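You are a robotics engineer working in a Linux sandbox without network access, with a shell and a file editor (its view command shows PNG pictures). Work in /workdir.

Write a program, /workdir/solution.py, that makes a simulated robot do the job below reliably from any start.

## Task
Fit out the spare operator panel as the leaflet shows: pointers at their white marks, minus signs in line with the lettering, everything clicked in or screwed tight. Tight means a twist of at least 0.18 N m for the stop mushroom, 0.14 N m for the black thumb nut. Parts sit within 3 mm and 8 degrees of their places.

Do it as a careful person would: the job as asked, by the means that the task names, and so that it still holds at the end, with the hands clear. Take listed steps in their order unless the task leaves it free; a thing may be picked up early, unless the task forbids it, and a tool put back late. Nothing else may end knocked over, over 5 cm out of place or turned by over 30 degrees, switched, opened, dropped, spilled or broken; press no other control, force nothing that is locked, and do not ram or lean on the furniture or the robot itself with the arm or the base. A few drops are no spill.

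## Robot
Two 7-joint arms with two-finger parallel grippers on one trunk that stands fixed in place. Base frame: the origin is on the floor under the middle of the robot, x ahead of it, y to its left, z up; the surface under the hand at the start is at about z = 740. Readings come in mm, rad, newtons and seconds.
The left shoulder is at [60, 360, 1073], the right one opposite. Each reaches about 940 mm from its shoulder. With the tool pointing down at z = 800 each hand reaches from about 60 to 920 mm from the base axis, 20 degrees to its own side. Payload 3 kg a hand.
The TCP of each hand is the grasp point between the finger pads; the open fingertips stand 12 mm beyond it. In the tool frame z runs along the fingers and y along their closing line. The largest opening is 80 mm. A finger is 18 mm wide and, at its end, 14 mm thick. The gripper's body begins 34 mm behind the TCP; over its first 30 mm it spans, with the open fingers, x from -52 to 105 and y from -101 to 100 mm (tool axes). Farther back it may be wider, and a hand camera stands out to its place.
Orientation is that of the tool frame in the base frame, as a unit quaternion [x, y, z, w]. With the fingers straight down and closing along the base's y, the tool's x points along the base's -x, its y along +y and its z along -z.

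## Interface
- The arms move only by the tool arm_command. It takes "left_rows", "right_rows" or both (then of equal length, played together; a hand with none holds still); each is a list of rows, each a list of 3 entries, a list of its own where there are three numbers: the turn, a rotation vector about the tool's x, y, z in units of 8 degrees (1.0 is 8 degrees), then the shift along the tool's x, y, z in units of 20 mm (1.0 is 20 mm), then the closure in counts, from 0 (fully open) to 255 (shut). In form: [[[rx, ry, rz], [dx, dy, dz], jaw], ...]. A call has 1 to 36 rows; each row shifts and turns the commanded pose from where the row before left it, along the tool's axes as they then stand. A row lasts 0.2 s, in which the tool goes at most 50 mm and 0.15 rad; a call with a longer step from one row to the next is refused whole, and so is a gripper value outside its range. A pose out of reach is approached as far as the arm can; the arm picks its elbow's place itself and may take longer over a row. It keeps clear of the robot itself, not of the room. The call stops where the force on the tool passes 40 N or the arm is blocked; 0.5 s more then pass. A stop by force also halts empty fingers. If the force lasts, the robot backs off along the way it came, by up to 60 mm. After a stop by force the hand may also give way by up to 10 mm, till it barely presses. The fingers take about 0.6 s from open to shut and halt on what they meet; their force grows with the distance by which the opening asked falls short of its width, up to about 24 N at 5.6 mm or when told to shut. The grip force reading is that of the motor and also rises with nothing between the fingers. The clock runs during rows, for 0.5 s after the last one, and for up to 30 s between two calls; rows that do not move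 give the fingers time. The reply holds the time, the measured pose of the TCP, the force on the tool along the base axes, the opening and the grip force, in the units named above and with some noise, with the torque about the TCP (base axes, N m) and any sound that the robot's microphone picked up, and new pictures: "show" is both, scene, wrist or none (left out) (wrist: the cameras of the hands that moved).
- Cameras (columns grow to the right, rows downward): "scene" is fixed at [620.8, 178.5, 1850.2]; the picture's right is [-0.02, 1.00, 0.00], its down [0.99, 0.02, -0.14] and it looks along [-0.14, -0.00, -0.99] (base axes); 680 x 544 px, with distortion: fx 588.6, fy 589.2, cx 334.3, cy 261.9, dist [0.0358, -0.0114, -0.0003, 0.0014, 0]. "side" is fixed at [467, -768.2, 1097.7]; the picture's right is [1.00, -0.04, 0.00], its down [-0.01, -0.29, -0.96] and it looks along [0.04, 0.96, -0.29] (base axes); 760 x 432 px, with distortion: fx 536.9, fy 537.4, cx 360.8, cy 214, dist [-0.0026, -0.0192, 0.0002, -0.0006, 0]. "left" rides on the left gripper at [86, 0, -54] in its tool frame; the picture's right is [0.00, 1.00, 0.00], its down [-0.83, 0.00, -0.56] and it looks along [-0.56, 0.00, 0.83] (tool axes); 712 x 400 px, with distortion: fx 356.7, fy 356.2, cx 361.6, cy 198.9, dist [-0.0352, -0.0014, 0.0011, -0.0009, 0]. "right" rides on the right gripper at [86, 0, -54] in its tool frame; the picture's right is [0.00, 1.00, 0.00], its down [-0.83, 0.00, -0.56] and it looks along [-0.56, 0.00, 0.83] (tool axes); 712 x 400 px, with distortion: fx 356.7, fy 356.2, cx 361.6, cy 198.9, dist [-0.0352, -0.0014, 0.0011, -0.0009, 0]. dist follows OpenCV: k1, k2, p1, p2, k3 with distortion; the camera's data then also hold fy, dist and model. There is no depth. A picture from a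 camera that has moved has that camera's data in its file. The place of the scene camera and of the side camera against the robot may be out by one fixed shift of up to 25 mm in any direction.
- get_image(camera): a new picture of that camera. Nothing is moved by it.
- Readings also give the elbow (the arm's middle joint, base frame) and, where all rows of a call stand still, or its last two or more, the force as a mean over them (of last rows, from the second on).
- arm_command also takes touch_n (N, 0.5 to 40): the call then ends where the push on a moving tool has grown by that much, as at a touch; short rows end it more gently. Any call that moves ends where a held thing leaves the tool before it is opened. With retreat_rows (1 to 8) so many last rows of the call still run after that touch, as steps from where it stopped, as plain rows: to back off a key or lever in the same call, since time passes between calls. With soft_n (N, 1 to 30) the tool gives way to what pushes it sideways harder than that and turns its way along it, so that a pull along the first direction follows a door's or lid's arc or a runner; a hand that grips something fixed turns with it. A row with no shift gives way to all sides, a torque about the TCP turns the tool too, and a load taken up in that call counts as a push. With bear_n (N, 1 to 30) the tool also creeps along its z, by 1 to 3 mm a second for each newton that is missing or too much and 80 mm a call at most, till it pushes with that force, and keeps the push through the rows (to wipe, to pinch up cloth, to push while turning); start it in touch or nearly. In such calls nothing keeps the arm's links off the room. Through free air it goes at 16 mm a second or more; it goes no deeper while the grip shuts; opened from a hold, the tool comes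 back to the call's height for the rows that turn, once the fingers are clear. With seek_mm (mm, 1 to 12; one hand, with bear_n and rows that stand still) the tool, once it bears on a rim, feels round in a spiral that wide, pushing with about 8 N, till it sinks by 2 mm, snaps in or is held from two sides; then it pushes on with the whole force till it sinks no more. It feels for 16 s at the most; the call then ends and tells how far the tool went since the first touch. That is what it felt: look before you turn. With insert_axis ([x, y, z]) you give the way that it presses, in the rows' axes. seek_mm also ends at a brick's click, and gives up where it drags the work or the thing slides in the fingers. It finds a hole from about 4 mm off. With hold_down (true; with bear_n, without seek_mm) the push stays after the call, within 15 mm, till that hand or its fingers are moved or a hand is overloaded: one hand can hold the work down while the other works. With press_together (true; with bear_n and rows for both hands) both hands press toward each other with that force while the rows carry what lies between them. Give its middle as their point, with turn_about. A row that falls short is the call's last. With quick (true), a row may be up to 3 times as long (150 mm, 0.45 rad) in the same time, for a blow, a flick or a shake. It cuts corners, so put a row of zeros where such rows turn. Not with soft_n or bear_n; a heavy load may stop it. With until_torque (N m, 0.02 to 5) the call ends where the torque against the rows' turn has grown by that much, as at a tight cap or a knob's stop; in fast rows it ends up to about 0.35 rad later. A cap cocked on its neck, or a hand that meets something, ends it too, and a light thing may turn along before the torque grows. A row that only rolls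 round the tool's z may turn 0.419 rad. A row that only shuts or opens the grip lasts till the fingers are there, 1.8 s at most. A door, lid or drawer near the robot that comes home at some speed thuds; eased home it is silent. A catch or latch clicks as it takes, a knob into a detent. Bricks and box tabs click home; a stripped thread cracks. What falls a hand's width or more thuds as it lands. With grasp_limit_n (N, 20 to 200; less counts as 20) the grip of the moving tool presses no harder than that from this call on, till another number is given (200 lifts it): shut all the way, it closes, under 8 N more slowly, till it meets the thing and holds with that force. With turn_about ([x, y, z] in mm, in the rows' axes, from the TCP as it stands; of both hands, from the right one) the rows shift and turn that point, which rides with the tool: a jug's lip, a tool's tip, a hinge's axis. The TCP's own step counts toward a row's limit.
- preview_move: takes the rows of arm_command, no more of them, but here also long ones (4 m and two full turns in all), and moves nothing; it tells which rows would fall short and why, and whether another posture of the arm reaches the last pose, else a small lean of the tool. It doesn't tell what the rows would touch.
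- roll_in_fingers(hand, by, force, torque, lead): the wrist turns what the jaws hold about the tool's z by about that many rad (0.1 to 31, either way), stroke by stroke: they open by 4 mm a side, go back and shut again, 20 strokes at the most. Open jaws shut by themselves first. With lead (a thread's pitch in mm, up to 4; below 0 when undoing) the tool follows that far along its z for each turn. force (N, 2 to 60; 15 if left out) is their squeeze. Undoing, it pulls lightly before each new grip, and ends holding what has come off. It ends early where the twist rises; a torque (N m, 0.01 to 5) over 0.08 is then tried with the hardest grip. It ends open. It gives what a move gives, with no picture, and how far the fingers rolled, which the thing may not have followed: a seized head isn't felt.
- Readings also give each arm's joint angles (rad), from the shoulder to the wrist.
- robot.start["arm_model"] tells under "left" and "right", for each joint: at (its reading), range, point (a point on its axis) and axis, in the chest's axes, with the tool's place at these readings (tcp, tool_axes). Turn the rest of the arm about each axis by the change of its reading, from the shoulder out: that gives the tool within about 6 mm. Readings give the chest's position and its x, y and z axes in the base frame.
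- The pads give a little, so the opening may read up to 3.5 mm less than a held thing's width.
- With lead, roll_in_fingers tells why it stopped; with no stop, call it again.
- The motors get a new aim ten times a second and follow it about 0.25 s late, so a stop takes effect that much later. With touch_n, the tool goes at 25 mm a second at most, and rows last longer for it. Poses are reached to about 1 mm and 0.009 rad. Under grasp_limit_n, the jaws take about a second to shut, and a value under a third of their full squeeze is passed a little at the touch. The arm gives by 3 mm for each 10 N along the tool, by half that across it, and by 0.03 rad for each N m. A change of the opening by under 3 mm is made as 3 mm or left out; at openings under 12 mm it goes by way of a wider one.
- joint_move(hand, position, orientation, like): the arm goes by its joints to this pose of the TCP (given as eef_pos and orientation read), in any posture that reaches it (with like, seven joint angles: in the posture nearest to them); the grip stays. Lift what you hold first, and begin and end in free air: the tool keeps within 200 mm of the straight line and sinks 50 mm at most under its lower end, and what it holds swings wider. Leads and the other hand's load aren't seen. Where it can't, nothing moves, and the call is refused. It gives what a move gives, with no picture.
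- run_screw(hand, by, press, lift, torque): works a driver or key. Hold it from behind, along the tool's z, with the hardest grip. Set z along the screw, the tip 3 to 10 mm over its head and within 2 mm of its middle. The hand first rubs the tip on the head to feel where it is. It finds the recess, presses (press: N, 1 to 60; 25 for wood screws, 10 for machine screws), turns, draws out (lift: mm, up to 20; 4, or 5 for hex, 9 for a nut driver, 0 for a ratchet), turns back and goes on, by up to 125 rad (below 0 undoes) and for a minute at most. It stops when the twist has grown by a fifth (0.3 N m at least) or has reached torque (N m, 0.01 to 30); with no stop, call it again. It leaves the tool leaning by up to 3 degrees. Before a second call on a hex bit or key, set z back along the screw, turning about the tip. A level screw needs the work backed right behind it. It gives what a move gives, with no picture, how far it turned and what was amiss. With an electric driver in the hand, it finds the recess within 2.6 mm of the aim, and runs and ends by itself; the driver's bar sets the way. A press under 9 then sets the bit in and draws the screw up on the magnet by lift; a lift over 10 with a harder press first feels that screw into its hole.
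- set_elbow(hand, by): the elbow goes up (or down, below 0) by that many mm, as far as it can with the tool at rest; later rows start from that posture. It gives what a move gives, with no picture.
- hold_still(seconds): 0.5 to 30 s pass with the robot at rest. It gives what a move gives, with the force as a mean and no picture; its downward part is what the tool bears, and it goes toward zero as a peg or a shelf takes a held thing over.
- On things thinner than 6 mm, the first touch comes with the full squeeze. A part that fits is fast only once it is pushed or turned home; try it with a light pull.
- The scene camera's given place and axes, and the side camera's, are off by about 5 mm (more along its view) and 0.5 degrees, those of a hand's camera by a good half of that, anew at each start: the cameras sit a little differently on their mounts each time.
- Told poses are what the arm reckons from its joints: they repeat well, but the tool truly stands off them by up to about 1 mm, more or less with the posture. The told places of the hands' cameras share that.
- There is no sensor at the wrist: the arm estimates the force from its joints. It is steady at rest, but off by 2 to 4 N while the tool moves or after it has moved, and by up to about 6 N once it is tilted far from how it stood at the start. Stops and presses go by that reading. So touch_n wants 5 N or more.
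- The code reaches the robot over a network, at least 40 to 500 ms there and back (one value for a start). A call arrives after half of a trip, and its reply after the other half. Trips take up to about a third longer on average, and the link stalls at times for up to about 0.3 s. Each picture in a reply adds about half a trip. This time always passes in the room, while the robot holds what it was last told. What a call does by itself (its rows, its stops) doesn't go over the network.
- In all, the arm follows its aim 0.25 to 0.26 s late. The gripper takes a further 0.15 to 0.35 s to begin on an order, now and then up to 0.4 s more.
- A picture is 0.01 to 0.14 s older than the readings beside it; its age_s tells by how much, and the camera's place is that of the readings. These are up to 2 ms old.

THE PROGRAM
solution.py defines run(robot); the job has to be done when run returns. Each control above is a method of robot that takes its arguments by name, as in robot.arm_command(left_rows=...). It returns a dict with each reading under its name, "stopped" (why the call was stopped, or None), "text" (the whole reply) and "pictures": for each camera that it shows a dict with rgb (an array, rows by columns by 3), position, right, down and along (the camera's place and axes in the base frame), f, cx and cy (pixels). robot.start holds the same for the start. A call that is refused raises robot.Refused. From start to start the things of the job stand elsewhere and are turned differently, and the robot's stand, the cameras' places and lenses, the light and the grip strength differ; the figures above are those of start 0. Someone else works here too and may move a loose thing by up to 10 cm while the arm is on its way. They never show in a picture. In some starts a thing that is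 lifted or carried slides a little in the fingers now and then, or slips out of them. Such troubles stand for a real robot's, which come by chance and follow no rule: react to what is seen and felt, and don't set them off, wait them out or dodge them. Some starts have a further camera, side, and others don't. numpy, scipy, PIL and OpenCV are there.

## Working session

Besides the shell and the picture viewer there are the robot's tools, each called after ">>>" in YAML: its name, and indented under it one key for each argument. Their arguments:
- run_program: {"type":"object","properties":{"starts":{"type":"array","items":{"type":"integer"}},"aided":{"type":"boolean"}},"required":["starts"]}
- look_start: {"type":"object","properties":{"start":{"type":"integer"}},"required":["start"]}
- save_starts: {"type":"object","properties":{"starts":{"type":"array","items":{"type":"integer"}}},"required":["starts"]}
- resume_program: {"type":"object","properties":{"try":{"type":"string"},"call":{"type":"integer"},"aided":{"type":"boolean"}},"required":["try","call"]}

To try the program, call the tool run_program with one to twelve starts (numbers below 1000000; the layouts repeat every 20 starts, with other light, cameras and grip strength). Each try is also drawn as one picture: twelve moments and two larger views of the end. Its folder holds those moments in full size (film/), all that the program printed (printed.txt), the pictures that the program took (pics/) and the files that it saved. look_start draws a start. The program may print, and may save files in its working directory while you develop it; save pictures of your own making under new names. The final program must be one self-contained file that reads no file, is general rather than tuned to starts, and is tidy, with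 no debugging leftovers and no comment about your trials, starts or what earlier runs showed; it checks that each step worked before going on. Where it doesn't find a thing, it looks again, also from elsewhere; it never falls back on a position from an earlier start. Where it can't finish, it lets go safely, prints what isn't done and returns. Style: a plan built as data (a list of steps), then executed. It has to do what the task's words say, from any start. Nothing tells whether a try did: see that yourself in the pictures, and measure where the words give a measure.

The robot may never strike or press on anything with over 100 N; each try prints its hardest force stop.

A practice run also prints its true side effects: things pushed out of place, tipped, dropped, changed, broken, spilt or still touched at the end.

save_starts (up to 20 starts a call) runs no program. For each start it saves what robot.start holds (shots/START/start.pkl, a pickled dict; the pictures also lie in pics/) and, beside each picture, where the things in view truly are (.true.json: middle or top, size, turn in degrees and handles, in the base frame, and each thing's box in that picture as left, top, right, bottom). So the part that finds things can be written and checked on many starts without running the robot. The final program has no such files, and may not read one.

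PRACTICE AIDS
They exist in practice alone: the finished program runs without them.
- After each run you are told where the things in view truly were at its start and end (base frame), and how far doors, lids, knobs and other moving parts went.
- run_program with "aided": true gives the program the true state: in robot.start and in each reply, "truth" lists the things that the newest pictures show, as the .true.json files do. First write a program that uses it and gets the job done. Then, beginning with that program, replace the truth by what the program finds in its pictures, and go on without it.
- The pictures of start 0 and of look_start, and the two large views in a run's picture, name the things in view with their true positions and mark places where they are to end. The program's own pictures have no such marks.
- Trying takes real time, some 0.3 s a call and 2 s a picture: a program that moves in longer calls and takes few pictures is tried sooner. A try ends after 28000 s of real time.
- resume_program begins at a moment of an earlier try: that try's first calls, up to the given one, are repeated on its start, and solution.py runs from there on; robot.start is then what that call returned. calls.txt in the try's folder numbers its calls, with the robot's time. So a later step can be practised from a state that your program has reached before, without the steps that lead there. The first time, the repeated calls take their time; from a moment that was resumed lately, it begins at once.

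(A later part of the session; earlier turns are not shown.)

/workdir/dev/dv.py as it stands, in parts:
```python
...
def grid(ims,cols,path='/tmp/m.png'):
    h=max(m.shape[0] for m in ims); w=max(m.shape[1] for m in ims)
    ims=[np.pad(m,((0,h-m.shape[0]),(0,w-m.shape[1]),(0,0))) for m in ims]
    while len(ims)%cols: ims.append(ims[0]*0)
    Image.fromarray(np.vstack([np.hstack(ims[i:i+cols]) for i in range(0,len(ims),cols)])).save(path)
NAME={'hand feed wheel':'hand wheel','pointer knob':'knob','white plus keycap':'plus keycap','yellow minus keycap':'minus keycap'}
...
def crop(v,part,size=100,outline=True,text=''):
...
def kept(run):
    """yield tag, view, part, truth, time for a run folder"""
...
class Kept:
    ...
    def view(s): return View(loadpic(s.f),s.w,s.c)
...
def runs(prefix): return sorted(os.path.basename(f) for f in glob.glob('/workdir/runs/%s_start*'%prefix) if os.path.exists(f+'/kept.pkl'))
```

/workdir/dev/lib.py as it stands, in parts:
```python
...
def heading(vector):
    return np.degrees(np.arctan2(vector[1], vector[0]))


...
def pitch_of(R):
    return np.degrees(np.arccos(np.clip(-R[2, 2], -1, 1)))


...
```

>>> run_program:
  starts: [2,3,4,6,8,9]
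  aided: true

```text
start 2: the program ran to its end; ended at 726 s after 482 calls; force stops 0; side effects: none; picture: runs/023_start2/film.png
truly, at the start (base frame, mm): stop collar middle [566.0, 413.0, 745.0], turned 174.0 degrees; scale ring middle [623.0, -178.0, 744.0], turned -178.0 degrees; hand feed wheel middle [585.0, -291.0, 748.0], turned 43.0 degrees; green lamp lens middle [494.0, 205.0, 751.0], turned -97.0 degrees; orange lamp lens middle [782.0, -14.0, 751.0], turned 4.0 degrees; red lamp lens middle [740.0, 280.0, 751.0], turned 127.0 degrees; green push button middle [546.0, 498.0, 753.0], turned -111.0 degrees; red push button middle [461.0, 7.0, 753.0], turned 70.0 degrees; white push button middle [665.0, 359.0, 753.0], turned -104.0 degrees; blue push button middle [773.0, 162.0, 753.0], turned -36.0 degrees; pointer knob middle [853.0, 380.0, 749.0], turned 92.0 degrees; pointer knob middle [501.0, 422.0, 749.0], turned -37.0 degrees; pointer knob middle [488.0, -106.0, 749.0], turned -173.0 degrees; white plus keycap middle [650.0, -432.0, 750.0], turned -50.0 degrees; yellow minus keycap middle [763.0, -163.0, 750.0], turned 116.0 degrees; yellow minus keycap middle [696.0, -337.0, 750.0], turned -156.0 degrees
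truly, at the end (base frame, mm): stop collar middle [491.0, 346.0, 745.0], turned 168.0 degrees; scale ring middle [625.0, -170.0, 744.0], turned 180.0 degrees; hand feed wheel middle [636.0, -280.0, 748.0], turned 46.0 degrees; green lamp lens middle [471.0, 181.0, 751.0], turned -173.0 degrees; orange lamp lens middle [793.0, 24.0, 751.0], turned 4.0 degrees; red lamp lens middle [609.0, 241.0, 754.0], turned 100.0 degrees; green push button middle [568.0, 460.0, 753.0], turned -129.0 degrees; red push button middle [519.0, -44.0, 753.0], turned 117.0 degrees; white push button middle [814.0, 350.0, 753.0], turned -80.0 degrees; blue push button middle [764.0, 90.0, 753.0], turned 12.0 degrees; pointer knob middle [878.0, 322.0, 749.0], turned 44.0 degrees; pointer knob middle [524.0, 418.0, 749.0], turned -45.0 degrees; pointer knob middle [485.0, -98.0, 749.0], turned -171.0 degrees; white plus keycap middle [649.0, -423.0, 750.0], turned -50.0 degrees; yellow minus keycap middle [708.0, -179.0, 750.0], turned -94.0 degrees; yellow minus keycap middle [701.0, -334.0, 750.0], turned -155.0 degrees
solution.py:673: RuntimeWarning: Mean of empty slice.
  apart = bare[around].sum() > max(0.65 * heeded[around].sum(), 0.3 * around.sum()) and heeded[body].mean() > 0.65
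  ret = ret.dtype.type(ret / rcount)
The left arm keeps its posture: it found no way there; nothing moved
The right arm keeps its posture: it found no way there; nothing moved

start 3: the program ran to its end; ended at 897 s after 525 calls; force stops 0; side effects: none; picture: runs/023_start3/film.png
truly, at the start (base frame, mm): stop collar middle [381.0, 309.0, 745.0], turned -91.0 degrees; scale ring middle [449.0, -5.0, 744.0], turned 129.0 degrees; hand feed wheel middle [759.0, -206.0, 748.0], turned -9.0 degrees; green lamp lens middle [587.0, 473.0, 751.0], turned -163.0 degrees; orange lamp lens middle [654.0, 346.0, 751.0], turned 21.0 degrees; red lamp lens middle [469.0, 362.0, 751.0], turned 18.0 degrees; green push button middle [403.0, 142.0, 753.0], turned 85.0 degrees; red push button middle [696.0, 462.0, 753.0], turned 167.0 degrees; white push button middle [479.0, 160.0, 753.0], turned 60.0 degrees; blue push button middle [587.0, 345.0, 753.0], turned 37.0 degrees; pointer knob middle [750.0, 183.0, 749.0], turned -165.0 degrees; pointer knob middle [677.0, 286.0, 749.0], turned 81.0 degrees; pointer knob middle [756.0, -87.0, 749.0], turned -175.0 degrees; white plus keycap middle [618.0, -215.0, 750.0], turned -90.0 degrees; yellow minus keycap middle [473.0, -140.0, 750.0], turned -115.0 degrees; yellow minus keycap middle [669.0, -230.0, 750.0], turned -175.0 degrees
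truly, at the end (base frame, mm): stop collar middle [384.0, 301.0, 745.0], turned -87.0 degrees; scale ring middle [440.0, -5.0, 744.0], turned 126.0 degrees; hand feed wheel middle [764.0, -205.0, 748.0], turned -12.0 degrees; green lamp lens middle [555.0, 569.0, 751.0], turned -101.0 degrees; orange lamp lens middle [659.0, 348.0, 751.0], turned 18.0 degrees; red lamp lens middle [462.0, 501.0, 754.0], turned -77.0 degrees; green push button middle [397.0, 46.0, 755.0], turned -6.0 degrees; red push button middle [853.0, 394.0, 753.0], turned -133.0 degrees; white push button middle [472.0, 234.0, 753.0], turned -17.0 degrees; blue push button middle [654.0, 251.0, 754.0], turned -17.0 degrees; pointer knob middle [747.0, 196.0, 749.0], turned -172.0 degrees; pointer knob middle [681.0, 281.0, 749.0], turned 74.0 degrees; pointer knob middle [760.0, -101.0, 749.0], turned -176.0 degrees; white plus keycap middle [567.0, -181.0, 750.0], turned -120.0 degrees; yellow minus keycap middle [519.0, -156.0, 750.0], turned -118.0 degrees; yellow minus keycap middle [632.0, -335.0, 750.0], turned -165.0 degrees
solution.py:673: RuntimeWarning: Mean of empty slice.
  apart = bare[around].sum() > max(0.65 * heeded[around].sum(), 0.3 * around.sum()) and heeded[body].mean() > 0.65
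  ret = ret.dtype.type(ret / rcount)

start 4: the program ran to its end; ended at 847 s after 502 calls; force stops 0; side effects: op key on the floor; picture: runs/023_start4/film.png
truly, at the start (base frame, mm): stop collar middle [717.0, -85.0, 745.0], turned 12.0 degrees; scale ring middle [707.0, -229.0, 744.0], turned 163.0 degrees; hand feed wheel middle [573.0, -390.0, 748.0], turned 166.0 degrees; green lamp lens middle [705.0, 377.0, 751.0], turned 73.0 degrees; orange lamp lens middle [489.0, 212.0, 751.0], turned 2.0 degrees; red lamp lens middle [538.0, 216.0, 751.0], turned 1.0 degrees; green push button middle [431.0, -24.0, 753.0], turned 45.0 degrees; red push button middle [446.0, 56.0, 753.0], turned 171.0 degrees; white push button middle [622.0, 182.0, 753.0], turned 9.0 degrees; blue push button middle [373.0, 307.0, 753.0], turned -57.0 degrees; pointer knob middle [552.0, 432.0, 749.0], turned -59.0 degrees; pointer knob middle [396.0, 233.0, 749.0], turned 145.0 degrees; pointer knob middle [541.0, -317.0, 749.0], turned -10.0 degrees; white plus keycap middle [310.0, -246.0, 750.0], turned 9.0 degrees; yellow minus keycap middle [637.0, -285.0, 750.0], turned 169.0 degrees; yellow minus keycap middle [438.0, -80.0, 750.0], turned 179.0 degrees
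truly, at the end (base frame, mm): stop collar middle [705.0, -83.0, 745.0], turned 15.0 degrees; scale ring middle [694.0, -241.0, 744.0], turned 167.0 degrees; hand feed wheel middle [567.0, -399.0, 748.0], turned 178.0 degrees; green lamp lens middle [805.0, 326.0, 751.0], turned -170.0 degrees; orange lamp lens middle [555.0, 212.0, 751.0], turned 148.0 degrees; red lamp lens middle [569.0, 335.0, 751.0], turned -172.0 degrees; green push button middle [429.0, -32.0, 753.0], turned 29.0 degrees; red push button middle [360.0, 16.0, 754.0], turned 8.0 degrees; white push button middle [516.0, 160.0, 754.0], turned 88.0 degrees; blue push button middle [370.0, 404.0, 753.0], turned -47.0 degrees; pointer knob middle [556.0, 431.0, 749.0], turned -60.0 degrees; pointer knob middle [387.0, 233.0, 749.0], turned 151.0 degrees; pointer knob middle [531.0, -332.0, 749.0], turned -14.0 degrees; white plus keycap middle [304.0, -256.0, 750.0], turned 5.0 degrees; yellow minus keycap middle [634.0, -246.0, 750.0], turned -149.0 degrees; yellow minus keycap middle [450.0, -109.0, 750.0], turned -139.0 degrees

start 6: the program ran to its end; ended at 777 s after 415 calls; force stops 1, the hardest at 40 N; side effects: none; picture: runs/023_start6/film.png
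truly, at the start (base frame, mm): stop collar middle [804.0, 263.0, 745.0], turned 170.0 degrees; scale ring middle [816.0, -425.0, 744.0], turned 29.0 degrees; hand feed wheel middle [495.0, -322.0, 748.0], turned 65.0 degrees; green lamp lens middle [770.0, -12.0, 751.0], turned 45.0 degrees; orange lamp lens middle [757.0, 146.0, 751.0], turned 165.0 degrees; red lamp lens middle [772.0, 83.0, 751.0], turned 14.0 degrees; green push button middle [396.0, 39.0, 753.0], turned 118.0 degrees; red push button middle [750.0, 327.0, 753.0], turned 6.0 degrees; white push button middle [548.0, 384.0, 753.0], turned -117.0 degrees; blue push button middle [721.0, 246.0, 753.0], turned 30.0 degrees; pointer knob middle [533.0, 214.0, 749.0], turned -102.0 degrees; pointer knob middle [689.0, 313.0, 749.0], turned 27.0 degrees; pointer knob middle [464.0, -207.0, 749.0], turned -118.0 degrees; white plus keycap middle [569.0, -329.0, 750.0], turned 46.0 degrees; yellow minus keycap middle [712.0, -320.0, 750.0], turned 63.0 degrees; yellow minus keycap middle [516.0, -494.0, 750.0], turned 66.0 degrees
truly, at the end (base frame, mm): stop collar middle [806.0, 247.0, 745.0], turned 170.0 degrees; scale ring middle [823.0, -423.0, 744.0], turned 23.0 degrees; hand feed wheel middle [494.0, -345.0, 748.0], turned -55.0 degrees; green lamp lens middle [770.0, -12.0, 751.0], turned 45.0 degrees; orange lamp lens middle [785.0, 153.0, 751.0], turned 10.0 degrees; red lamp lens middle [744.0, 7.0, 751.0], turned 139.0 degrees; green push button middle [440.0, -30.0, 753.0], turned -61.0 degrees; red push button middle [737.0, 275.0, 753.0], turned -29.0 degrees; white push button middle [658.0, 325.0, 753.0], turned -113.0 degrees; blue push button middle [715.0, 229.0, 753.0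], turned 30.0 degrees; pointer knob middle [538.0, 216.0, 749.0], turned -90.0 degrees; pointer knob middle [827.0, 295.0, 749.0], turned -118.0 degrees; pointer knob middle [467.0, -211.0, 749.0], turned -125.0 degrees; white plus keycap middle [554.0, -442.0, 750.0], turned 171.0 degrees; yellow minus keycap middle [761.0, -220.0, 750.0], turned -71.0 degrees; yellow minus keycap middle [433.0, -618.0, 750.0], turned -119.0 degrees

start 8: the program ran to its end; ended at 834 s after 468 calls; force stops 0; side effects: none; picture: runs/023_start8/film.png
truly, at the start (base frame, mm): stop collar middle [736.0, -7.0, 745.0], turned 152.0 degrees; scale ring middle [609.0, -303.0, 744.0], turned -16.0 degrees; hand feed wheel middle [651.0, -379.0, 748.0], turned -174.0 degrees; green lamp lens middle [586.0, 305.0, 751.0], turned -19.0 degrees; orange lamp lens middle [365.0, 42.0, 751.0], turned 26.0 degrees; red lamp lens middle [535.0, 239.0, 751.0], turned 172.0 degrees; green push button middle [342.0, 117.0, 753.0], turned -61.0 degrees; red push button middle [687.0, 240.0, 753.0], turned -110.0 degrees; white push button middle [721.0, 394.0, 753.0], turned 67.0 degrees; blue push button middle [770.0, 313.0, 753.0], turned -103.0 degrees; pointer knob middle [442.0, 181.0, 749.0], turned 31.0 degrees; pointer knob middle [412.0, 52.0, 749.0], turned 37.0 degrees; pointer knob middle [452.0, -329.0, 749.0], turned -48.0 degrees; white plus keycap middle [719.0, -230.0, 750.0], turned -161.0 degrees; yellow minus keycap middle [552.0, -211.0, 750.0], turned -67.0 degrees; yellow minus keycap middle [429.0, -280.0, 750.0], turned 140.0 degrees
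truly, at the end (base frame, mm): stop collar middle [741.0, -4.0, 745.0], turned 147.0 degrees; scale ring middle [618.0, -295.0, 744.0], turned -13.0 degrees; hand feed wheel middle [660.0, -376.0, 748.0], turned -165.0 degrees; green lamp lens middle [621.0, 384.0, 751.0], turned 125.0 degrees; orange lamp lens middle [345.0, 34.0, 751.0], turned -179.0 degrees; red lamp lens middle [507.0, 434.0, 751.0], turned -169.0 degrees; green push button middle [342.0, 127.0, 753.0], turned -63.0 degrees; red push button middle [704.0, 204.0, 753.0], turned 151.0 degrees; white push button middle [536.0, 357.0, 753.0], turned 128.0 degrees; blue push button middle [801.0, 262.0, 753.0], turned 72.0 degrees; pointer knob middle [469.0, 160.0, 752.0], turned 53.0 degrees; pointer knob middle [381.0, 90.0, 752.0], turned -118.0 degrees; pointer knob middle [464.0, -317.0, 749.0], turned -53.0 degrees; white plus keycap middle [605.0, -198.0, 750.0], turned -107.0 degrees; yellow minus keycap middle [560.0, -197.0, 750.0], turned 68.0 degrees; yellow minus keycap middle [518.0, -204.0, 750.0], turned -140.0 degrees

start 9: the program ran to its end; ended at 851 s after 486 calls; force stops 0; side effects: none; picture: runs/023_start9/film.png
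truly, at the start (base frame, mm): stop collar middle [600.0, 226.0, 745.0], turned 30.0 degrees; scale ring middle [543.0, -255.0, 744.0], turned 111.0 degrees; hand feed wheel middle [704.0, -102.0, 748.0], turned -171.0 degrees; green lamp lens middle [707.0, 148.0, 751.0], turned -150.0 degrees; orange lamp lens middle [740.0, 91.0, 751.0], turned -59.0 degrees; red lamp lens middle [413.0, 219.0, 751.0], turned 90.0 degrees; green push button middle [501.0, 221.0, 753.0], turned -135.0 degrees; red push button middle [444.0, 412.0, 753.0], turned 88.0 degrees; white push button middle [683.0, 229.0, 753.0], turned 72.0 degrees; blue push button middle [736.0, 327.0, 753.0], turned 44.0 degrees; pointer knob middle [710.0, 45.0, 749.0], turned 20.0 degrees; pointer knob middle [391.0, 98.0, 749.0], turned 156.0 degrees; pointer knob middle [479.0, -342.0, 749.0], turned 106.0 degrees; white plus keycap middle [751.0, -332.0, 750.0], turned -2.0 degrees; yellow minus keycap middle [624.0, -274.0, 750.0], turned 14.0 degrees; yellow minus keycap middle [443.0, -35.0, 750.0], turned -140.0 degrees
truly, at the end (base frame, mm): stop collar middle [598.0, 207.0, 747.0], turned 29.0 degrees; scale ring middle [538.0, -273.0, 744.0], turned 110.0 degrees; hand feed wheel middle [740.0, -129.0, 748.0], turned -169.0 degrees; green lamp lens middle [694.0, 125.0, 751.0], turned -143.0 degrees; orange lamp lens middle [703.0, 94.0, 751.0], turned 82.0 degrees; red lamp lens middle [530.0, 245.0, 751.0], turned -125.0 degrees; green push button middle [311.0, 257.0, 754.0], turned -43.0 degrees; red push button middle [307.0, 404.0, 753.0], turned 82.0 degrees; white push button middle [616.0, 273.0, 753.0], turned 49.0 degrees; blue push button middle [761.0, 228.0, 754.0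], turned 34.0 degrees; pointer knob middle [682.0, 50.0, 749.0], turned -7.0 degrees; pointer knob middle [424.0, 152.0, 749.0], turned 162.0 degrees; pointer knob middle [487.0, -340.0, 749.0], turned 105.0 degrees; white plus keycap middle [841.0, -336.0, 750.0], turned 148.0 degrees; yellow minus keycap middle [545.0, -387.0, 750.0], turned -165.0 degrees; yellow minus keycap middle [337.0, -147.0, 750.0], turned 68.0 degrees
solution.py:673: RuntimeWarning: Mean of empty slice.
  apart = bare[around].sum() > max(0.65 * heeded[around].sum(), 0.3 * around.sum()) and heeded[body].mean() > 0.65
  ret = ret.dtype.type(ret / rcount)
```

```bash
cd /workdir/dev; cat /tmp/find.txt | head -8; cat /tmp/plan.txt | cut -c1-420; grep -h "dropped\|lost\|no way\|TROUBLE\|STOPPED" ../runs/023*/log.txt | grep -v dropped | cut -c1-200 | sort | uniq -c
```

```text
0 4 19 ['red lens']
12 4 18 []
14 4 19 ['red lens']
41 1279 6.385037660598755
green button   80 [0.69 0.72 0.8 ] [1.12 3.48] [0. 0. 0.]
red button     65 [0.6  0.85 0.88] [1.   5.15] [0. 0. 0.]
white button   58 [0.75 0.77 0.84] [1.2  4.01] [0. 0. 0.]
blue button    67 [0.46 0.51 0.62] [0.81 4.99] [0. 0. 0.]
      1    STOPPED: stopped in row 7 (right hand): the force on the tool passed its limit at 40 N (the readings are from after the stop); the commande [-130.8 -271.2  -30.2] [0.9 0.6 0.6]
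      1 TROUBLE the blue button isn't where it was
      1 TROUBLE the green button isn't where it was
      1 TROUBLE the orange lens isn't where it was
      1 TROUBLE the plus keycap isn't where it was
      1 TROUBLE the stop collar isn't where it was
     10 lost
      5 no way
```

```bash
cd /workdir/dev && export OMP_NUM_THREADS=1 && grep -B3 -A3 STOPPED ../runs/023_start6/log.txt | cut -c1-200; cat > a.py <<'E'
from dv import *
ims=[]
for run in runs('023'):
    K=list(kept(run))
    for i,k in enumerate(K):
        if k.tag=='far':
            name=k.part.name; ob=[j for j in K[i+1:i+4] if j.tag=='oblique' and j.part.name==name] if i+1<len(K) and K[i+1].tag=='oblique' else []
            T=[t for t in k.truth or [] if NAME.get(t['name'],t['name'].replace('lamp ','').replace('push ',''))==name]
            if not ob: print(run,name,'lost',k.part.middle,[(np.round(np.array(t['centre'])-k.c.origin),t['tilt']) for t in T]); continue
            p=ob[0].part; t=min(T,key=lambda t:np.linalg.norm(np.array(t['centre'])-k.c.origin-p.middle),default=None)
            dist=t and np.linalg.norm(np.array(t['centre'])-k.c.origin-p.middle)
            ims.append((name,crop(ob[0].view,p,100,True,'%s %d\n%s'%(run[-1],p.tilt,'%d d%.0f'%(t['tilt'],dist) if t else ''))))
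ims.sort(key=lambda a:a[0].split()[-1])
grid([m for _,m in ims],14); print(len(ims))
E
python a.py
```

```text
   dropped [ 190.8 -374.4  -41.4] [ 197.6 -372.7  -41.4] 0 | true-est [ 0.4 -0.3 -0.6] dyaw 23.0 tilt 0
STEP hand wheel
   agree [-0.6 -0.6  0. ] turn 0.0 share 0.38 match 0.79 | true-est [ 0.4 -0.5 -0.1] dyaw 65.0 tilt 0
   STOPPED: stopped in row 7 (right hand): the force on the tool passed its limit at 40 N (the readings are from after the stop); the commande [-130.8 -271.2  -30.2] [0.9 0.6 0.6]
   grip [-0.4  0.3  0.6] w 45.2 of 46.0 [0.6 0.6 0.7] 27.5
   dropped [-129.8 -270.9  -37.9] [-131.7 -294.3  -37.9] 0 | true-est [ 0.7 -0.7 -0.1] dyaw -55.0 tilt 180
STEP white button
023_start2 red button lost [-164.51  -43.17  -32.75] [(array([-106.,  -92.,  -33.]), 180)]
023_start2 blue button lost [148.84 112.74 -32.75] [(array([139.,  42., -33.]), 180)]
023_start4 plus keycap lost [-177.51 -285.11  -35.95] [(array([-264., -196.,  -36.]), 0)]
023_start6 red button lost [125.83 377.18 -32.75] [(array([112., 326., -32.]), 180)]
023_start6 green button lost [-229.7    89.51  -32.75] [(array([-185.,   21.,  -32.]), 180)]
023_start8 red button lost [112.15 239.61 -32.75] [(array([129., 203., -33.]), 180)]
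023_start8 thumb nut lost [ -79.46 -257.04  -38.45] []
023_start8 blue button lost [195.13 312.94 -32.75] [(array([226., 261., -33.]), 180)]
023_start9 red button lost [-130.34  411.35  -32.75] [(array([-268.,  403.,  -33.]), 180)]
023_start9 green button lost [-72.51 218.43 -32.75] [(array([-264.,  256.,  -32.]), 69)]
94
```

View /tmp/m.png

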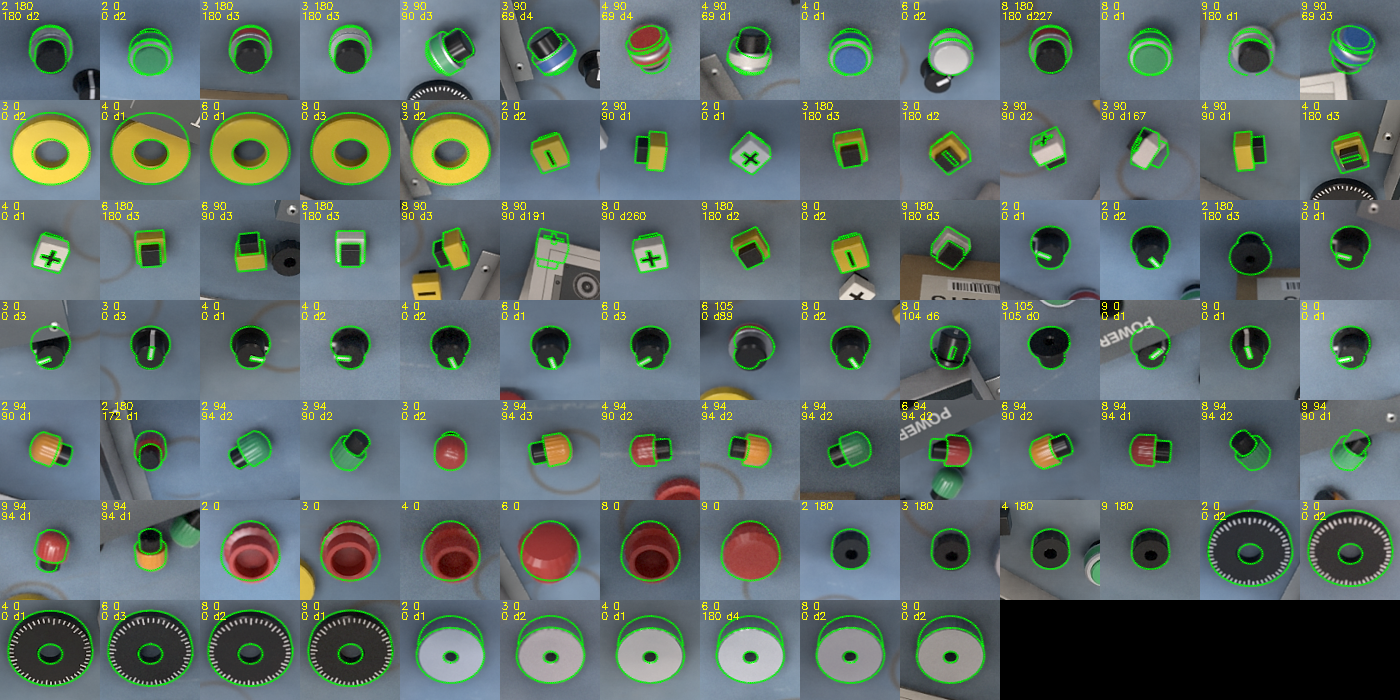

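```bash
cd /workdir/dev && export OMP_NUM_THREADS=1 && cat /tmp/plan.txt | cut -c1-400; cat > a.py <<'E'
from dv import *
K=[k for k in kept('023_start6') if k.part.name=='hand wheel']
for k in K: print(k.tag,k.f,k.t,k.view.tool_p,heading(k.view.tool_R[:,1])-90,pitch_of(k.view.tool_R))
grid([k.view.rgb for k in K[:4]],2)
E
python a.py; head -12 ../runs/023_start6/calls.txt; ls ../runs/023_start6
```

```text
0 n19: [green lens MOVE [211, 320]l c10 p0 w29 d0.0] tipr74/6 [orange lens MOVE [-174, 74]l c12 p20 w29 d0.0] tipr54/6 [red lens MOVE [126, 118]l c11 p0 w22 d0.0] tipr54/6 (red button c2.5 p10 s0.7) (knob c4.4 p20 s0.0) (thumb nut c3.0 p10 s0.0) t13.3
1 n19: [green lens MOVE [166, 271]l c10 p0 w22 d0.0] tipr54/6 tipl54/6 [red lens MOVE [-149, 5]r c11 p0 w29 d1.0] tipr54/6 (plus keycap c3.0 p10 s0.0) (hand wheel c3.0 p10 s0.0) t10.3
2 n19: [green lens MOVE [-131, 155]l c10 p0 w22 d0.0] tipl54/6 [orange lens MOVE [157, -65]r c11 p5 w29 d0.0] tipl54/6 [red lens MOVE [115, 231]l c10 p0 w22 d0.0] tipl54/6 (knob c4.9 p20 s0.0) (stop mushroom c1.9 p10 s0.0) t5.2
3 n19: tipl54/6 tipl74/6 tipl74/6 (stop collar c2.7 p10 s0.0) (stop mushroom c2.1 p10 s0.0) t5.2
4 n19: tipl74/7 [orange lens MOVE [-86, 262]l c12 p0 w29 d1.0] tipl74/6 tipl74/6 (blue button c3.1 p10 s0.7) (knob c3.3 p10 s0.0) (plus keycap c3.0 p10 s0.9) (plus keycap c4.2 p20 s0.0) (stop collar c2.7 p10 s0.0) (thumb nut c2.5 p10 s0.0) t5.9
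5 n19: [green lens MOVE [-201, 216]l c10 p5 w22 d0.0] tipr54/6 tipl74/7 tipl54/6 (plus keycap c3.2 p10 s0.0) (thumb nut c3.0 p10 s0.0) t5.6
6 n19: [green lens MOVE [149, 38]r c13 p0 w29 d1.0] tipr74/6 [orange lens MOVE [136, 196]l c11 p0 w22 d0.0] tipl74/6 [red lens MOVE [151, 133]l c12 p10 w29 d0.0] tipr54/6 (thumb nut c2.3 p10 s0.0) t6.9
7 n19: tipl74/8 tipl74/6 [red lens MOVE [110, 166]l c12 p5 w29 d0.0] tipl74/7 (knob c3.5 p10 s0.0) (plus keycap c3.5 p10 s0.0) (stop collar c2.5 p10 s0.0) (thumb nut c2.4 p10 s0.0) t7.2
8 n19: [green lens MOVE [10, 304]l c10 p0 w29 d0.0] tipl74/6 [orange lens MOVE [-209, 40]l c10 p0 w29 d0.0] tipr54/6 [red lens MOVE [-39, 239]l c10 p0 w22 d0.0] tipl54/6 (green button c2.6 p10 s0.7) (knob c3.0 p10 s0.0) (minus keycap c3.2 p10 s0.0) t7.3
9 n19: [green lens MOVE [132, 150]l c10 p0 w29 d0.0] tipl54/6 [orange lens MOVE [163, 90]l c12 p10 w24 d1.5] tipl74/6 tipl54/7 (red button c2.7 p10 s0.7) (minus keycap c5.4 p0 s0.0) (hand wheel c2.4 p10 s0.0) t6.3
10 n19: tipl74/8 [orange lens MOVE [142, 65]l c11 p0 w22 d0.0] tipl54/6 tipl74/6 (plus keycap c2.8 p10 s0.0) (minus keycap c3.7 p10 s0.0) t4.5
11 n19: [green lens MOVE [152, 75]l c12 p0 w29 d1.0] tipl74/6 [orange lens MOVE [57, 241]l c10 p0 w29 d0.0] tipl54/6 tipl74/6 (thumb nut c2.7 p10 s0.0) t5.5
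12 n19: [green lens MOVE [121, 157]l c12 p0 w29 d0.0] tipr54/6 tipl74/7 [red lens MOVE [-135, 200]l c10 p0 w29 d0.0] tipl54/6 (knob c2.6 p10 s0.0) (knob c2.8 p10 s0.0) (stop mushroom c2.3 p10 s0.0) (thumb nut c2.7 p10 s0.0) t6.3
13 n19: tipl74/6 tipl54/6 tipl74/6 (green button c2.6 p10 s0.7) (minus keycap c3.4 p10 s0.9) t4.6
14 n19: [green lens MOVE [-46, 441]l c10 p0 w29 d0.0] tipl54/6 [orange lens MOVE [229, 357]l c15 p20 w30 d3.0] tipl74/6 tipl54/8 t8.4
15 n19: [green lens MOVE [129, 431]l c11 p5 w22 d0.0] tipr74/6 [orange lens MOVE [-183, -59]r c11 p0 w29 d1.0] tipr54/6 [red lens MOVE [181, 106]l c13 p30 w29 d0.0] tipr54/6 (red button c5.1 p30 s0.0) (scale ring c2.7 p10 s0.0) [hand wheel NONE [ 171. -143.]] t8.5
16 n19: tipl74/6 [orange lens MOVE [121, 67]l c14 p10 w24 d2.5] tipr54/6 tipl54/6 [plus keycap MOVE [126, -30]r c13 p15 w24 d1.5] (minus keycap c3.6 p10 s0.0) (hand wheel c2.4 p10 s0.0) t4.4
17 n19: [green lens MOVE [-102, 188]l c11 p0 w22 d1.0] tipl54/6 [orange lens MOVE [226, 274]l c12 p20 w29 d0.0] tipl54/7 tipl54/7 [minus keycap MOVE [-114, -154]r c11 p0 w24 d1.5] (stop mushroom c2.1 p10 s0.0) t3.7
18 n19: tipl74/7 [orange lens MOVE [167, 270]l c10 p0 w29 d0.0] tipl54/7 [red lens MOVE [163, -21]l c13 p5 w29 d1.0] tipl54/6 (hand wheel c2.4 p10 s0.0) t4.9
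19 n19: tipl64/7 [orange lens MOVE [-184, 100]l c11 p0 w29 d0.0] tipr54/6 tipl74/9 (white button c2.7 p10 s0.7) (plus keycap c5.2 p20 s0.0) (plus keycap c2.9 p10 s0.0) t3.9
near /workdir/runs/023_start6/pics/157_right 247.2 [-130.27 -269.06  -10.52] 45.07183991600584 9.86638010000434
far /workdir/runs/023_start6/pics/170_right 264.2 [-159.84 -284.19  193.45] 3.647353736357843 19.729986704788054
oblique /workdir/runs/023_start6/pics/172_right 266.4 [-167.52 -292.9    84.47] 2.1793711862982974 0.5443566456738375
oblique /workdir/runs/023_start6/pics/174_right 269.9 [-141.91 -259.45   84.43] -72.50233431455837 0.4020777568446923
oblique /workdir/runs/023_start6/pics/176_right 275.2 [-139.19 -325.75   84.15] 77.09023784490583 0.45147427162993986
1 2.2 s arm_command
2 5.3 s arm_command
3 8.8 s arm_command
4 9.1 s get_image
5 11.5 s arm_command
6 11.8 s get_image
7 14.6 s arm_command
8 14.9 s get_image
9 16.7 s arm_command
10 17.0 s get_image
11 20.6 s arm_command
12 22.4 s joint_move
calls.txt
film
film.png
kept.pkl
log.txt
pics
printed.txt
solution.py
```

View /tmp/m.png

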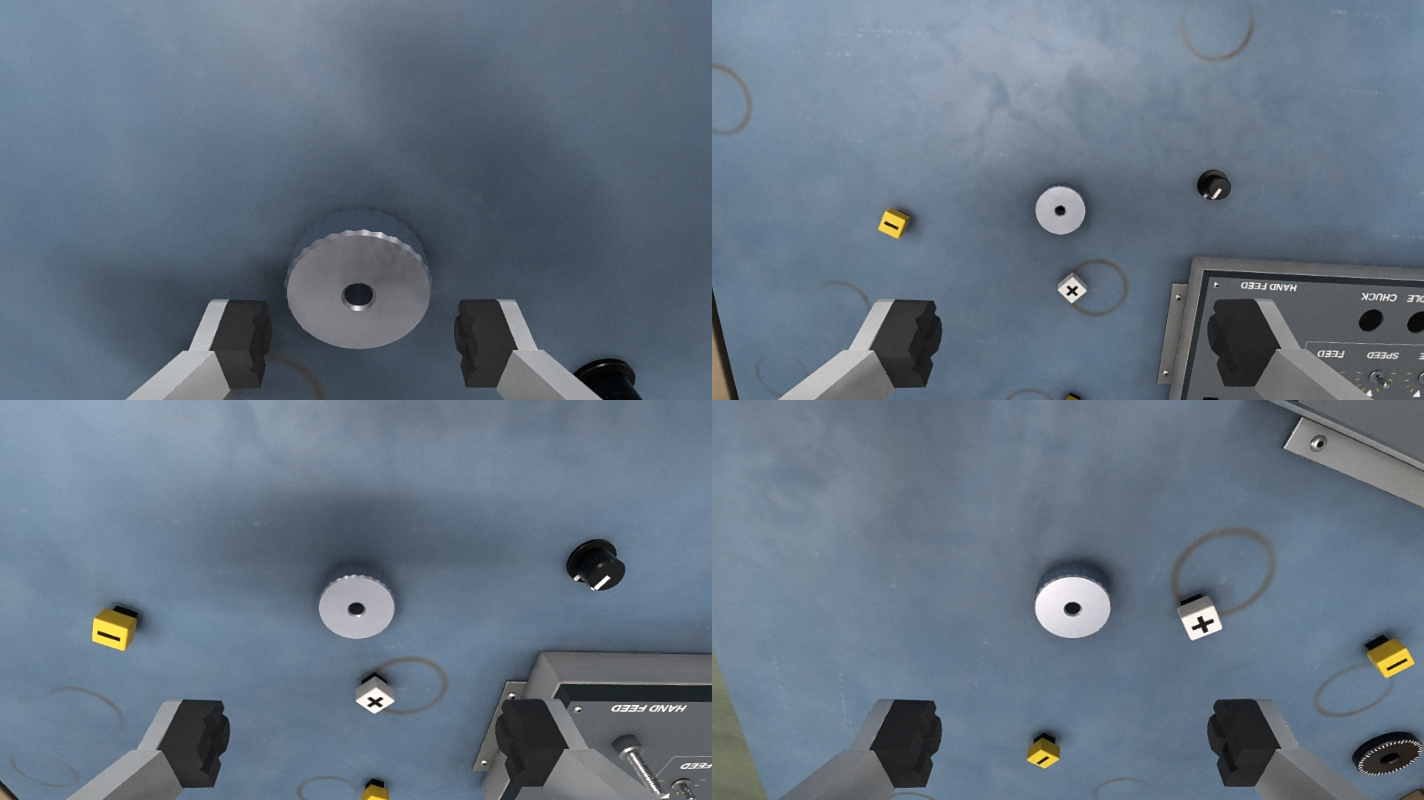

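```bash
cd /workdir/runs && grep -B4 -A3 "left the tool" 01*/printed.txt 02*/log.txt | cut -c1-230 | head -90; sed -n 228,262p 022_start11/log.txt | cut -c1-150 | grep -v "move\|sight"
```

```text
018_start1/printed.txt-stopped in row 3 (left hand): it sank and bears again, or is held from two sides; the commanded pose is now the measured one
018_start1/printed.txt-    ['heard: snap']
018_start1/printed.txt-   push [ 0.4  1.2 -0.4] [-7.8  6.3 19.2] clicks 1
018_start1/printed.txt-    ['heard: pop']
018_start1/printed.txt:   stopped: stopped in row 2 (left hand): the held thing left the tool; the commanded pose is now the  [ -0.4 -36.8  62.9] [-1.1 -0.3  0.9]
018_start1/printed.txt-   home [ 1.   1.5 -1.2] turn -3.3 share 0.74 match 0.83 | true-est [0.  0.  1.4] dyaw 12.0 tilt 0
018_start1/printed.txt-STEP plus keycap (67, -112) attempt 0 t 984.3
018_start1/printed.txt-  move right [  21.1 -342.8  -35.9] cost 1.3 yaw -21 pitch -0 w 20 doubt 0.0 -> [  67.  -112.    -8.2] pitch 0
--
018_start5/printed.txt-   grip [0.1 0.7 0.7] w 19.2 of 20.0 [ 1.6 -0.4 -0.1]
018_start5/printed.txt-    left hand out of reach, approached as far as the arm can: row 8 (row 8: joint 1, 7 at its end (1 is at the shoulder); short by 37.0 mm and 0.0 rad) [ 2.9 -1.4 -1.7  1.6 -1.4  1.4  2.1]
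018_start5/printed.txt-Trying again: the left arm can't get there (it found no way there; nothing moved).
018_start5/printed.txt-    ['heard: thud']
018_start5/printed.txt:   stopped: stopped in row 7 (left hand): the held thing left the tool; the commanded pose is now the  [ 50.8 325.3  81.8] [ 0.1  0.7 -2.5]
018_start5/printed.txt-Stopped: the hand met something on its way.
018_start5/printed.txt-Not done: knob, plus keycap, plus keycap, minus keycap, minus keycap, scale ring, stop collar, hand wheel, stop mushroom, thumb nut
--
019_start1/printed.txt-['time: 981.5', 'left_eef_pos: [629.3, -37.3, 803.7]', 'left_contact_force: [-2.2, 1.6, 6.4]', 'left_torque: [0.09, 0.11, 0.36]', 'left_width: 19.2', 'left_finger_force: 24.8']
019_start1/printed.txt-['time: 983.1', 'left_eef_pos: [629.1, -37.2, 802.4]', 'left_contact_force: [-1.0, -0.3, 1.8]', 'left_torque: [0.12, 0.1, 0.33]', 'left_width: 26.7', 'left_finger_force: 24.8']
019_start1/printed.txt:['time: 984.4', 'left_eef_pos: [629.2, -37.4, 805.4]', 'left_contact_force: [-0.3, 0.4, 0.3]', 'left_torque: [0.1, 0.14, 0.14]', 'left_width: 24.8', 'left_finger_force: 2.3', 'stopped in row 1 (left hand): t
019_start1/printed.txt-['time: 985.4', 'left_eef_pos: [629.1, -37.5, 807.7]', 'left_contact_force: [-1.2, 0.6, -1.2]', 'left_torque: [0.08, 0.07, 0.13]', 'left_width: 26.7', 'left_finger_force: 0.1']
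019_start1/printed.txt-['time: 986.6', 'left_eef_pos: [629.2, -37.4, 811.0]', 'left_contact_force: [-0.9, 0.8, -1.3]', 'left_torque: [-0.02, 0.09, 0.11]', 'left_width: 26.7', 'left_finger_force: 0.0']
019_start1/printed.txt-['time: 987.7', 'left_eef_pos: [629.1, -37.5, 814.8]', 'left_contact_force: [-0.3, 1.0, -0.9]', 'left_torque: [0.04, 0.16, 0.07]', 'left_width: 26.7', 'left_finger_force: 0.0']
--
022_start11/log.txt-   sight [-133.7 -176.1  -41.4] tilt 0 match 0.77 n 5 | true-est [-0.3  1.1 -0.6] dyaw -118.0 tilt 0
022_start11/log.txt-  move right [-133.7 -176.1  -41.4] cost 2.1 yaw 0 pitch -0 w 58 doubt 0.0 -> [ -55. -112.    0.] pitch 0
022_start11/log.txt-   agree [0.3 0.5 0. ] turn 0.0 share 0.45 match 0.90 | true-est [-0.5  0.6 -0.6] dyaw -118.0 tilt 0
022_start11/log.txt-   grip [ 0.1 -0.5  0.3] w 57.0 of 58.0 [-1.2 -1.4  0.3] 26.7
022_start11/log.txt:   STOPPED: stopped in row 3 (right hand): the held thing left the tool; the commanded pose is now the measured one [-133.5 -175.9   79.7] [-0.6 -1.2 -2.6]
022_start11/log.txt-TROUBLE the hand was stopped on its way
022_start11/log.txt-STEP scale ring (-55, -112) attempt 1 t 974.7
022_start11/log.txt-  move right [-135.  -172.7  -41.4] cost 2.2 yaw 30 pitch -0 w 58 doubt 0.0 -> [ -55. -112.    0.] pitch 0
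--
022_start11/log.txt-  move left [-51.  457.4 -31.5] cost 1.1 yaw 30 pitch -0 w 40 doubt 0.0 -> [ 43.  126.   10.1] pitch 0
022_start11/log.txt-   agree [ 0.2 -0.1  0. ] turn 0.0 share 0.72 match 1.00 
022_start11/log.txt-   grip [ 0.4 -0.9 -0.6] w 38.7 of 39.6 [-0.6 -0.8 -2.1] 26.9
022_start11/log.txt-    heard: thud
022_start11/log.txt:   STOPPED: stopped in row 3 (left hand): the held thing left the tool; the commanded pose is now the measured one [-17.2 338.6  80.4] [-0.4 -2.6 -0.5]
022_start11/log.txt-TROUBLE the hand was stopped on its way
022_start11/log.txt-STEP stop mushroom (43, 126) attempt 1 t 1115.3
022_start11/log.txt-  move left [-64.4 468.3 -31.5] cost 1.3 yaw 0 pitch -0 w 40 doubt 0.0 -> [ 43.  126.   10.1] pitch 0
STEP scale ring (-55, -112) attempt 0 t 952.1
   agree [0.3 0.5 0. ] turn 0.0 share 0.45 match 0.90 | true-est [-0.5  0.6 -0.6] dyaw -118.0 tilt 0
   grip [ 0.1 -0.5  0.3] w 57.0 of 58.0 [-1.2 -1.4  0.3] 26.7
   STOPPED: stopped in row 3 (right hand): the held thing left the tool; the commanded pose is now the measured one [-133.5 -175.9   79.7] [-0.6 -1.2 
TROUBLE the hand was stopped on its way
STEP scale ring (-55, -112) attempt 1 t 974.7
   agree [0.3 0.4 0. ] turn 0.0 share 0.38 match 0.90 | true-est [ 1.3 -0.8 -0.6] dyaw -115.0 tilt 0
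   grip [0.1 0.7 0.3] w 57.0 of 58.0 [-1.3 -0.3 -0.2] 27.3
   hold [ 0.  -0.4 -0.4] [ 0.   2.2 -0. ] share 0.58 w 57.0 | true-est [-0.1 -0.   0.4] dyaw -114.2 tilt 0
   in [-0.  -0.2  0.3] [-2.2 -2.1  1.9] underside 0.3 short 0.0
   agree [ 0.8 -0.2  0. ] turn 0.0 share 0.53 match 0.46 | true-est [-0.8  0.2 -0.5] dyaw -115.0 tilt 0
STEP stop collar (43, 126) attempt 0 t 1005.5
   agree [ 0.3 -0.1  0. ] turn 0.0 share 0.68 match 0.98 | true-est [-0.9  0.3 -0.1] dyaw 179.0 tilt 0
   grip [ 0.2 -0.3  0. ] w 53.1 of 54.0 [-1.4 -0.5 -0.7] 27.1
   hold [ 0.   0.5 -0.6] [ 0.  2. -0.] share 0.70 w 53.1 | true-est [-0.8  0.8 -0.1] dyaw 179.1 tilt 0
   in [0.3 0.2 0.5] [-0.9 -1.  -0.5] underside 0.5 short 0.0
   agree [-0.   0.8  0. ] turn 0.0 share 0.63 match 0.95 | true-est [ 0.   0.2 -0. ] dyaw -166.0 tilt 0
STEP hand wheel (-55, -112) attempt 0 t 1045.0
   agree [-0.2 -0.1  0. ] turn 0.0 share 0.51 match 0.86 | true-est [ 0.4 -0.3 -0.1] dyaw 124.0 tilt 0
   grip [0.3 0.1 0.7] w 45.3 of 46.0 [-0.4 -2.9 -0.2] 27.2
   hold [-0.  -0.7  0.6] [0.  0.1 0. ] share 0.48 w 45.3 | true-est [-0.9 -0.6  0.2] dyaw 124.0 tilt 0
   in [-0.3  0.1  0.1] [-1.6 -2.   4.4] underside 9.7 short 0.0
   agree [ 0.3 -0.1 -0. ] turn 0.0 share 0.59 match 0.84 | true-est [-0.3  0.1  0.4] dyaw 124.0 tilt 0
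```

```bash
cd /workdir/dev && export OMP_NUM_THREADS=1 && cat > drops.py <<'E'
from dv import *
def drops(prefix='023'):
    """each: run, name, far, obliques, truth dict, estimated part"""
    for run in runs(prefix):
        K=list(kept(run))
        for i,k in enumerate(K):
            if k.tag!='far': continue
            name=k.part.name; ob=[]
            for j in K[i+1:i+4]:
                if j.tag!='oblique': break
                ob.append(j)
            T=[t for t in k.truth or [] if NAME.get(t['name'],t['name'].replace('lamp ','').replace('push ',''))==name]
            o=np.r_[(k.c.origin[:2]+[5,0]).round(-1)-[5,0],786]
            ref=ob[0].part.middle if ob else k.part.middle
            for t in T: t['at']=np.array(t['centre'])-o
            t=min(T,key=lambda t:np.linalg.norm(t['at']-ref),default=None)
            if ob and t and np.linalg.norm(t['at']-ref)>15: t=None
            yield run,name,k,ob,t
E
cat > a.py <<'E'
from drops import *
ims=[]; n={}
for run,name,k,ob,t in drops():
    if not ob: continue
    key=(name.split()[-1], t['tilt']>30 and round(t['tilt']/90) if t else None)
    if key in (('button',1),('button',2),('knob',1),('knob',2),('keycap',1),('keycap',2),('mushroom',None),('nut',None)):
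        n[key]=n.get(key,0)+1
        if n[key]<=(2 if key[0] in('button','knob','nut') else 1):
            ims+=[crop(o.view,o.part,170,False,'%s %s'%(name,t and t['tilt'])) for o in ob]
grid(ims,9)
E
python a.py
```

```text
(no output)
```

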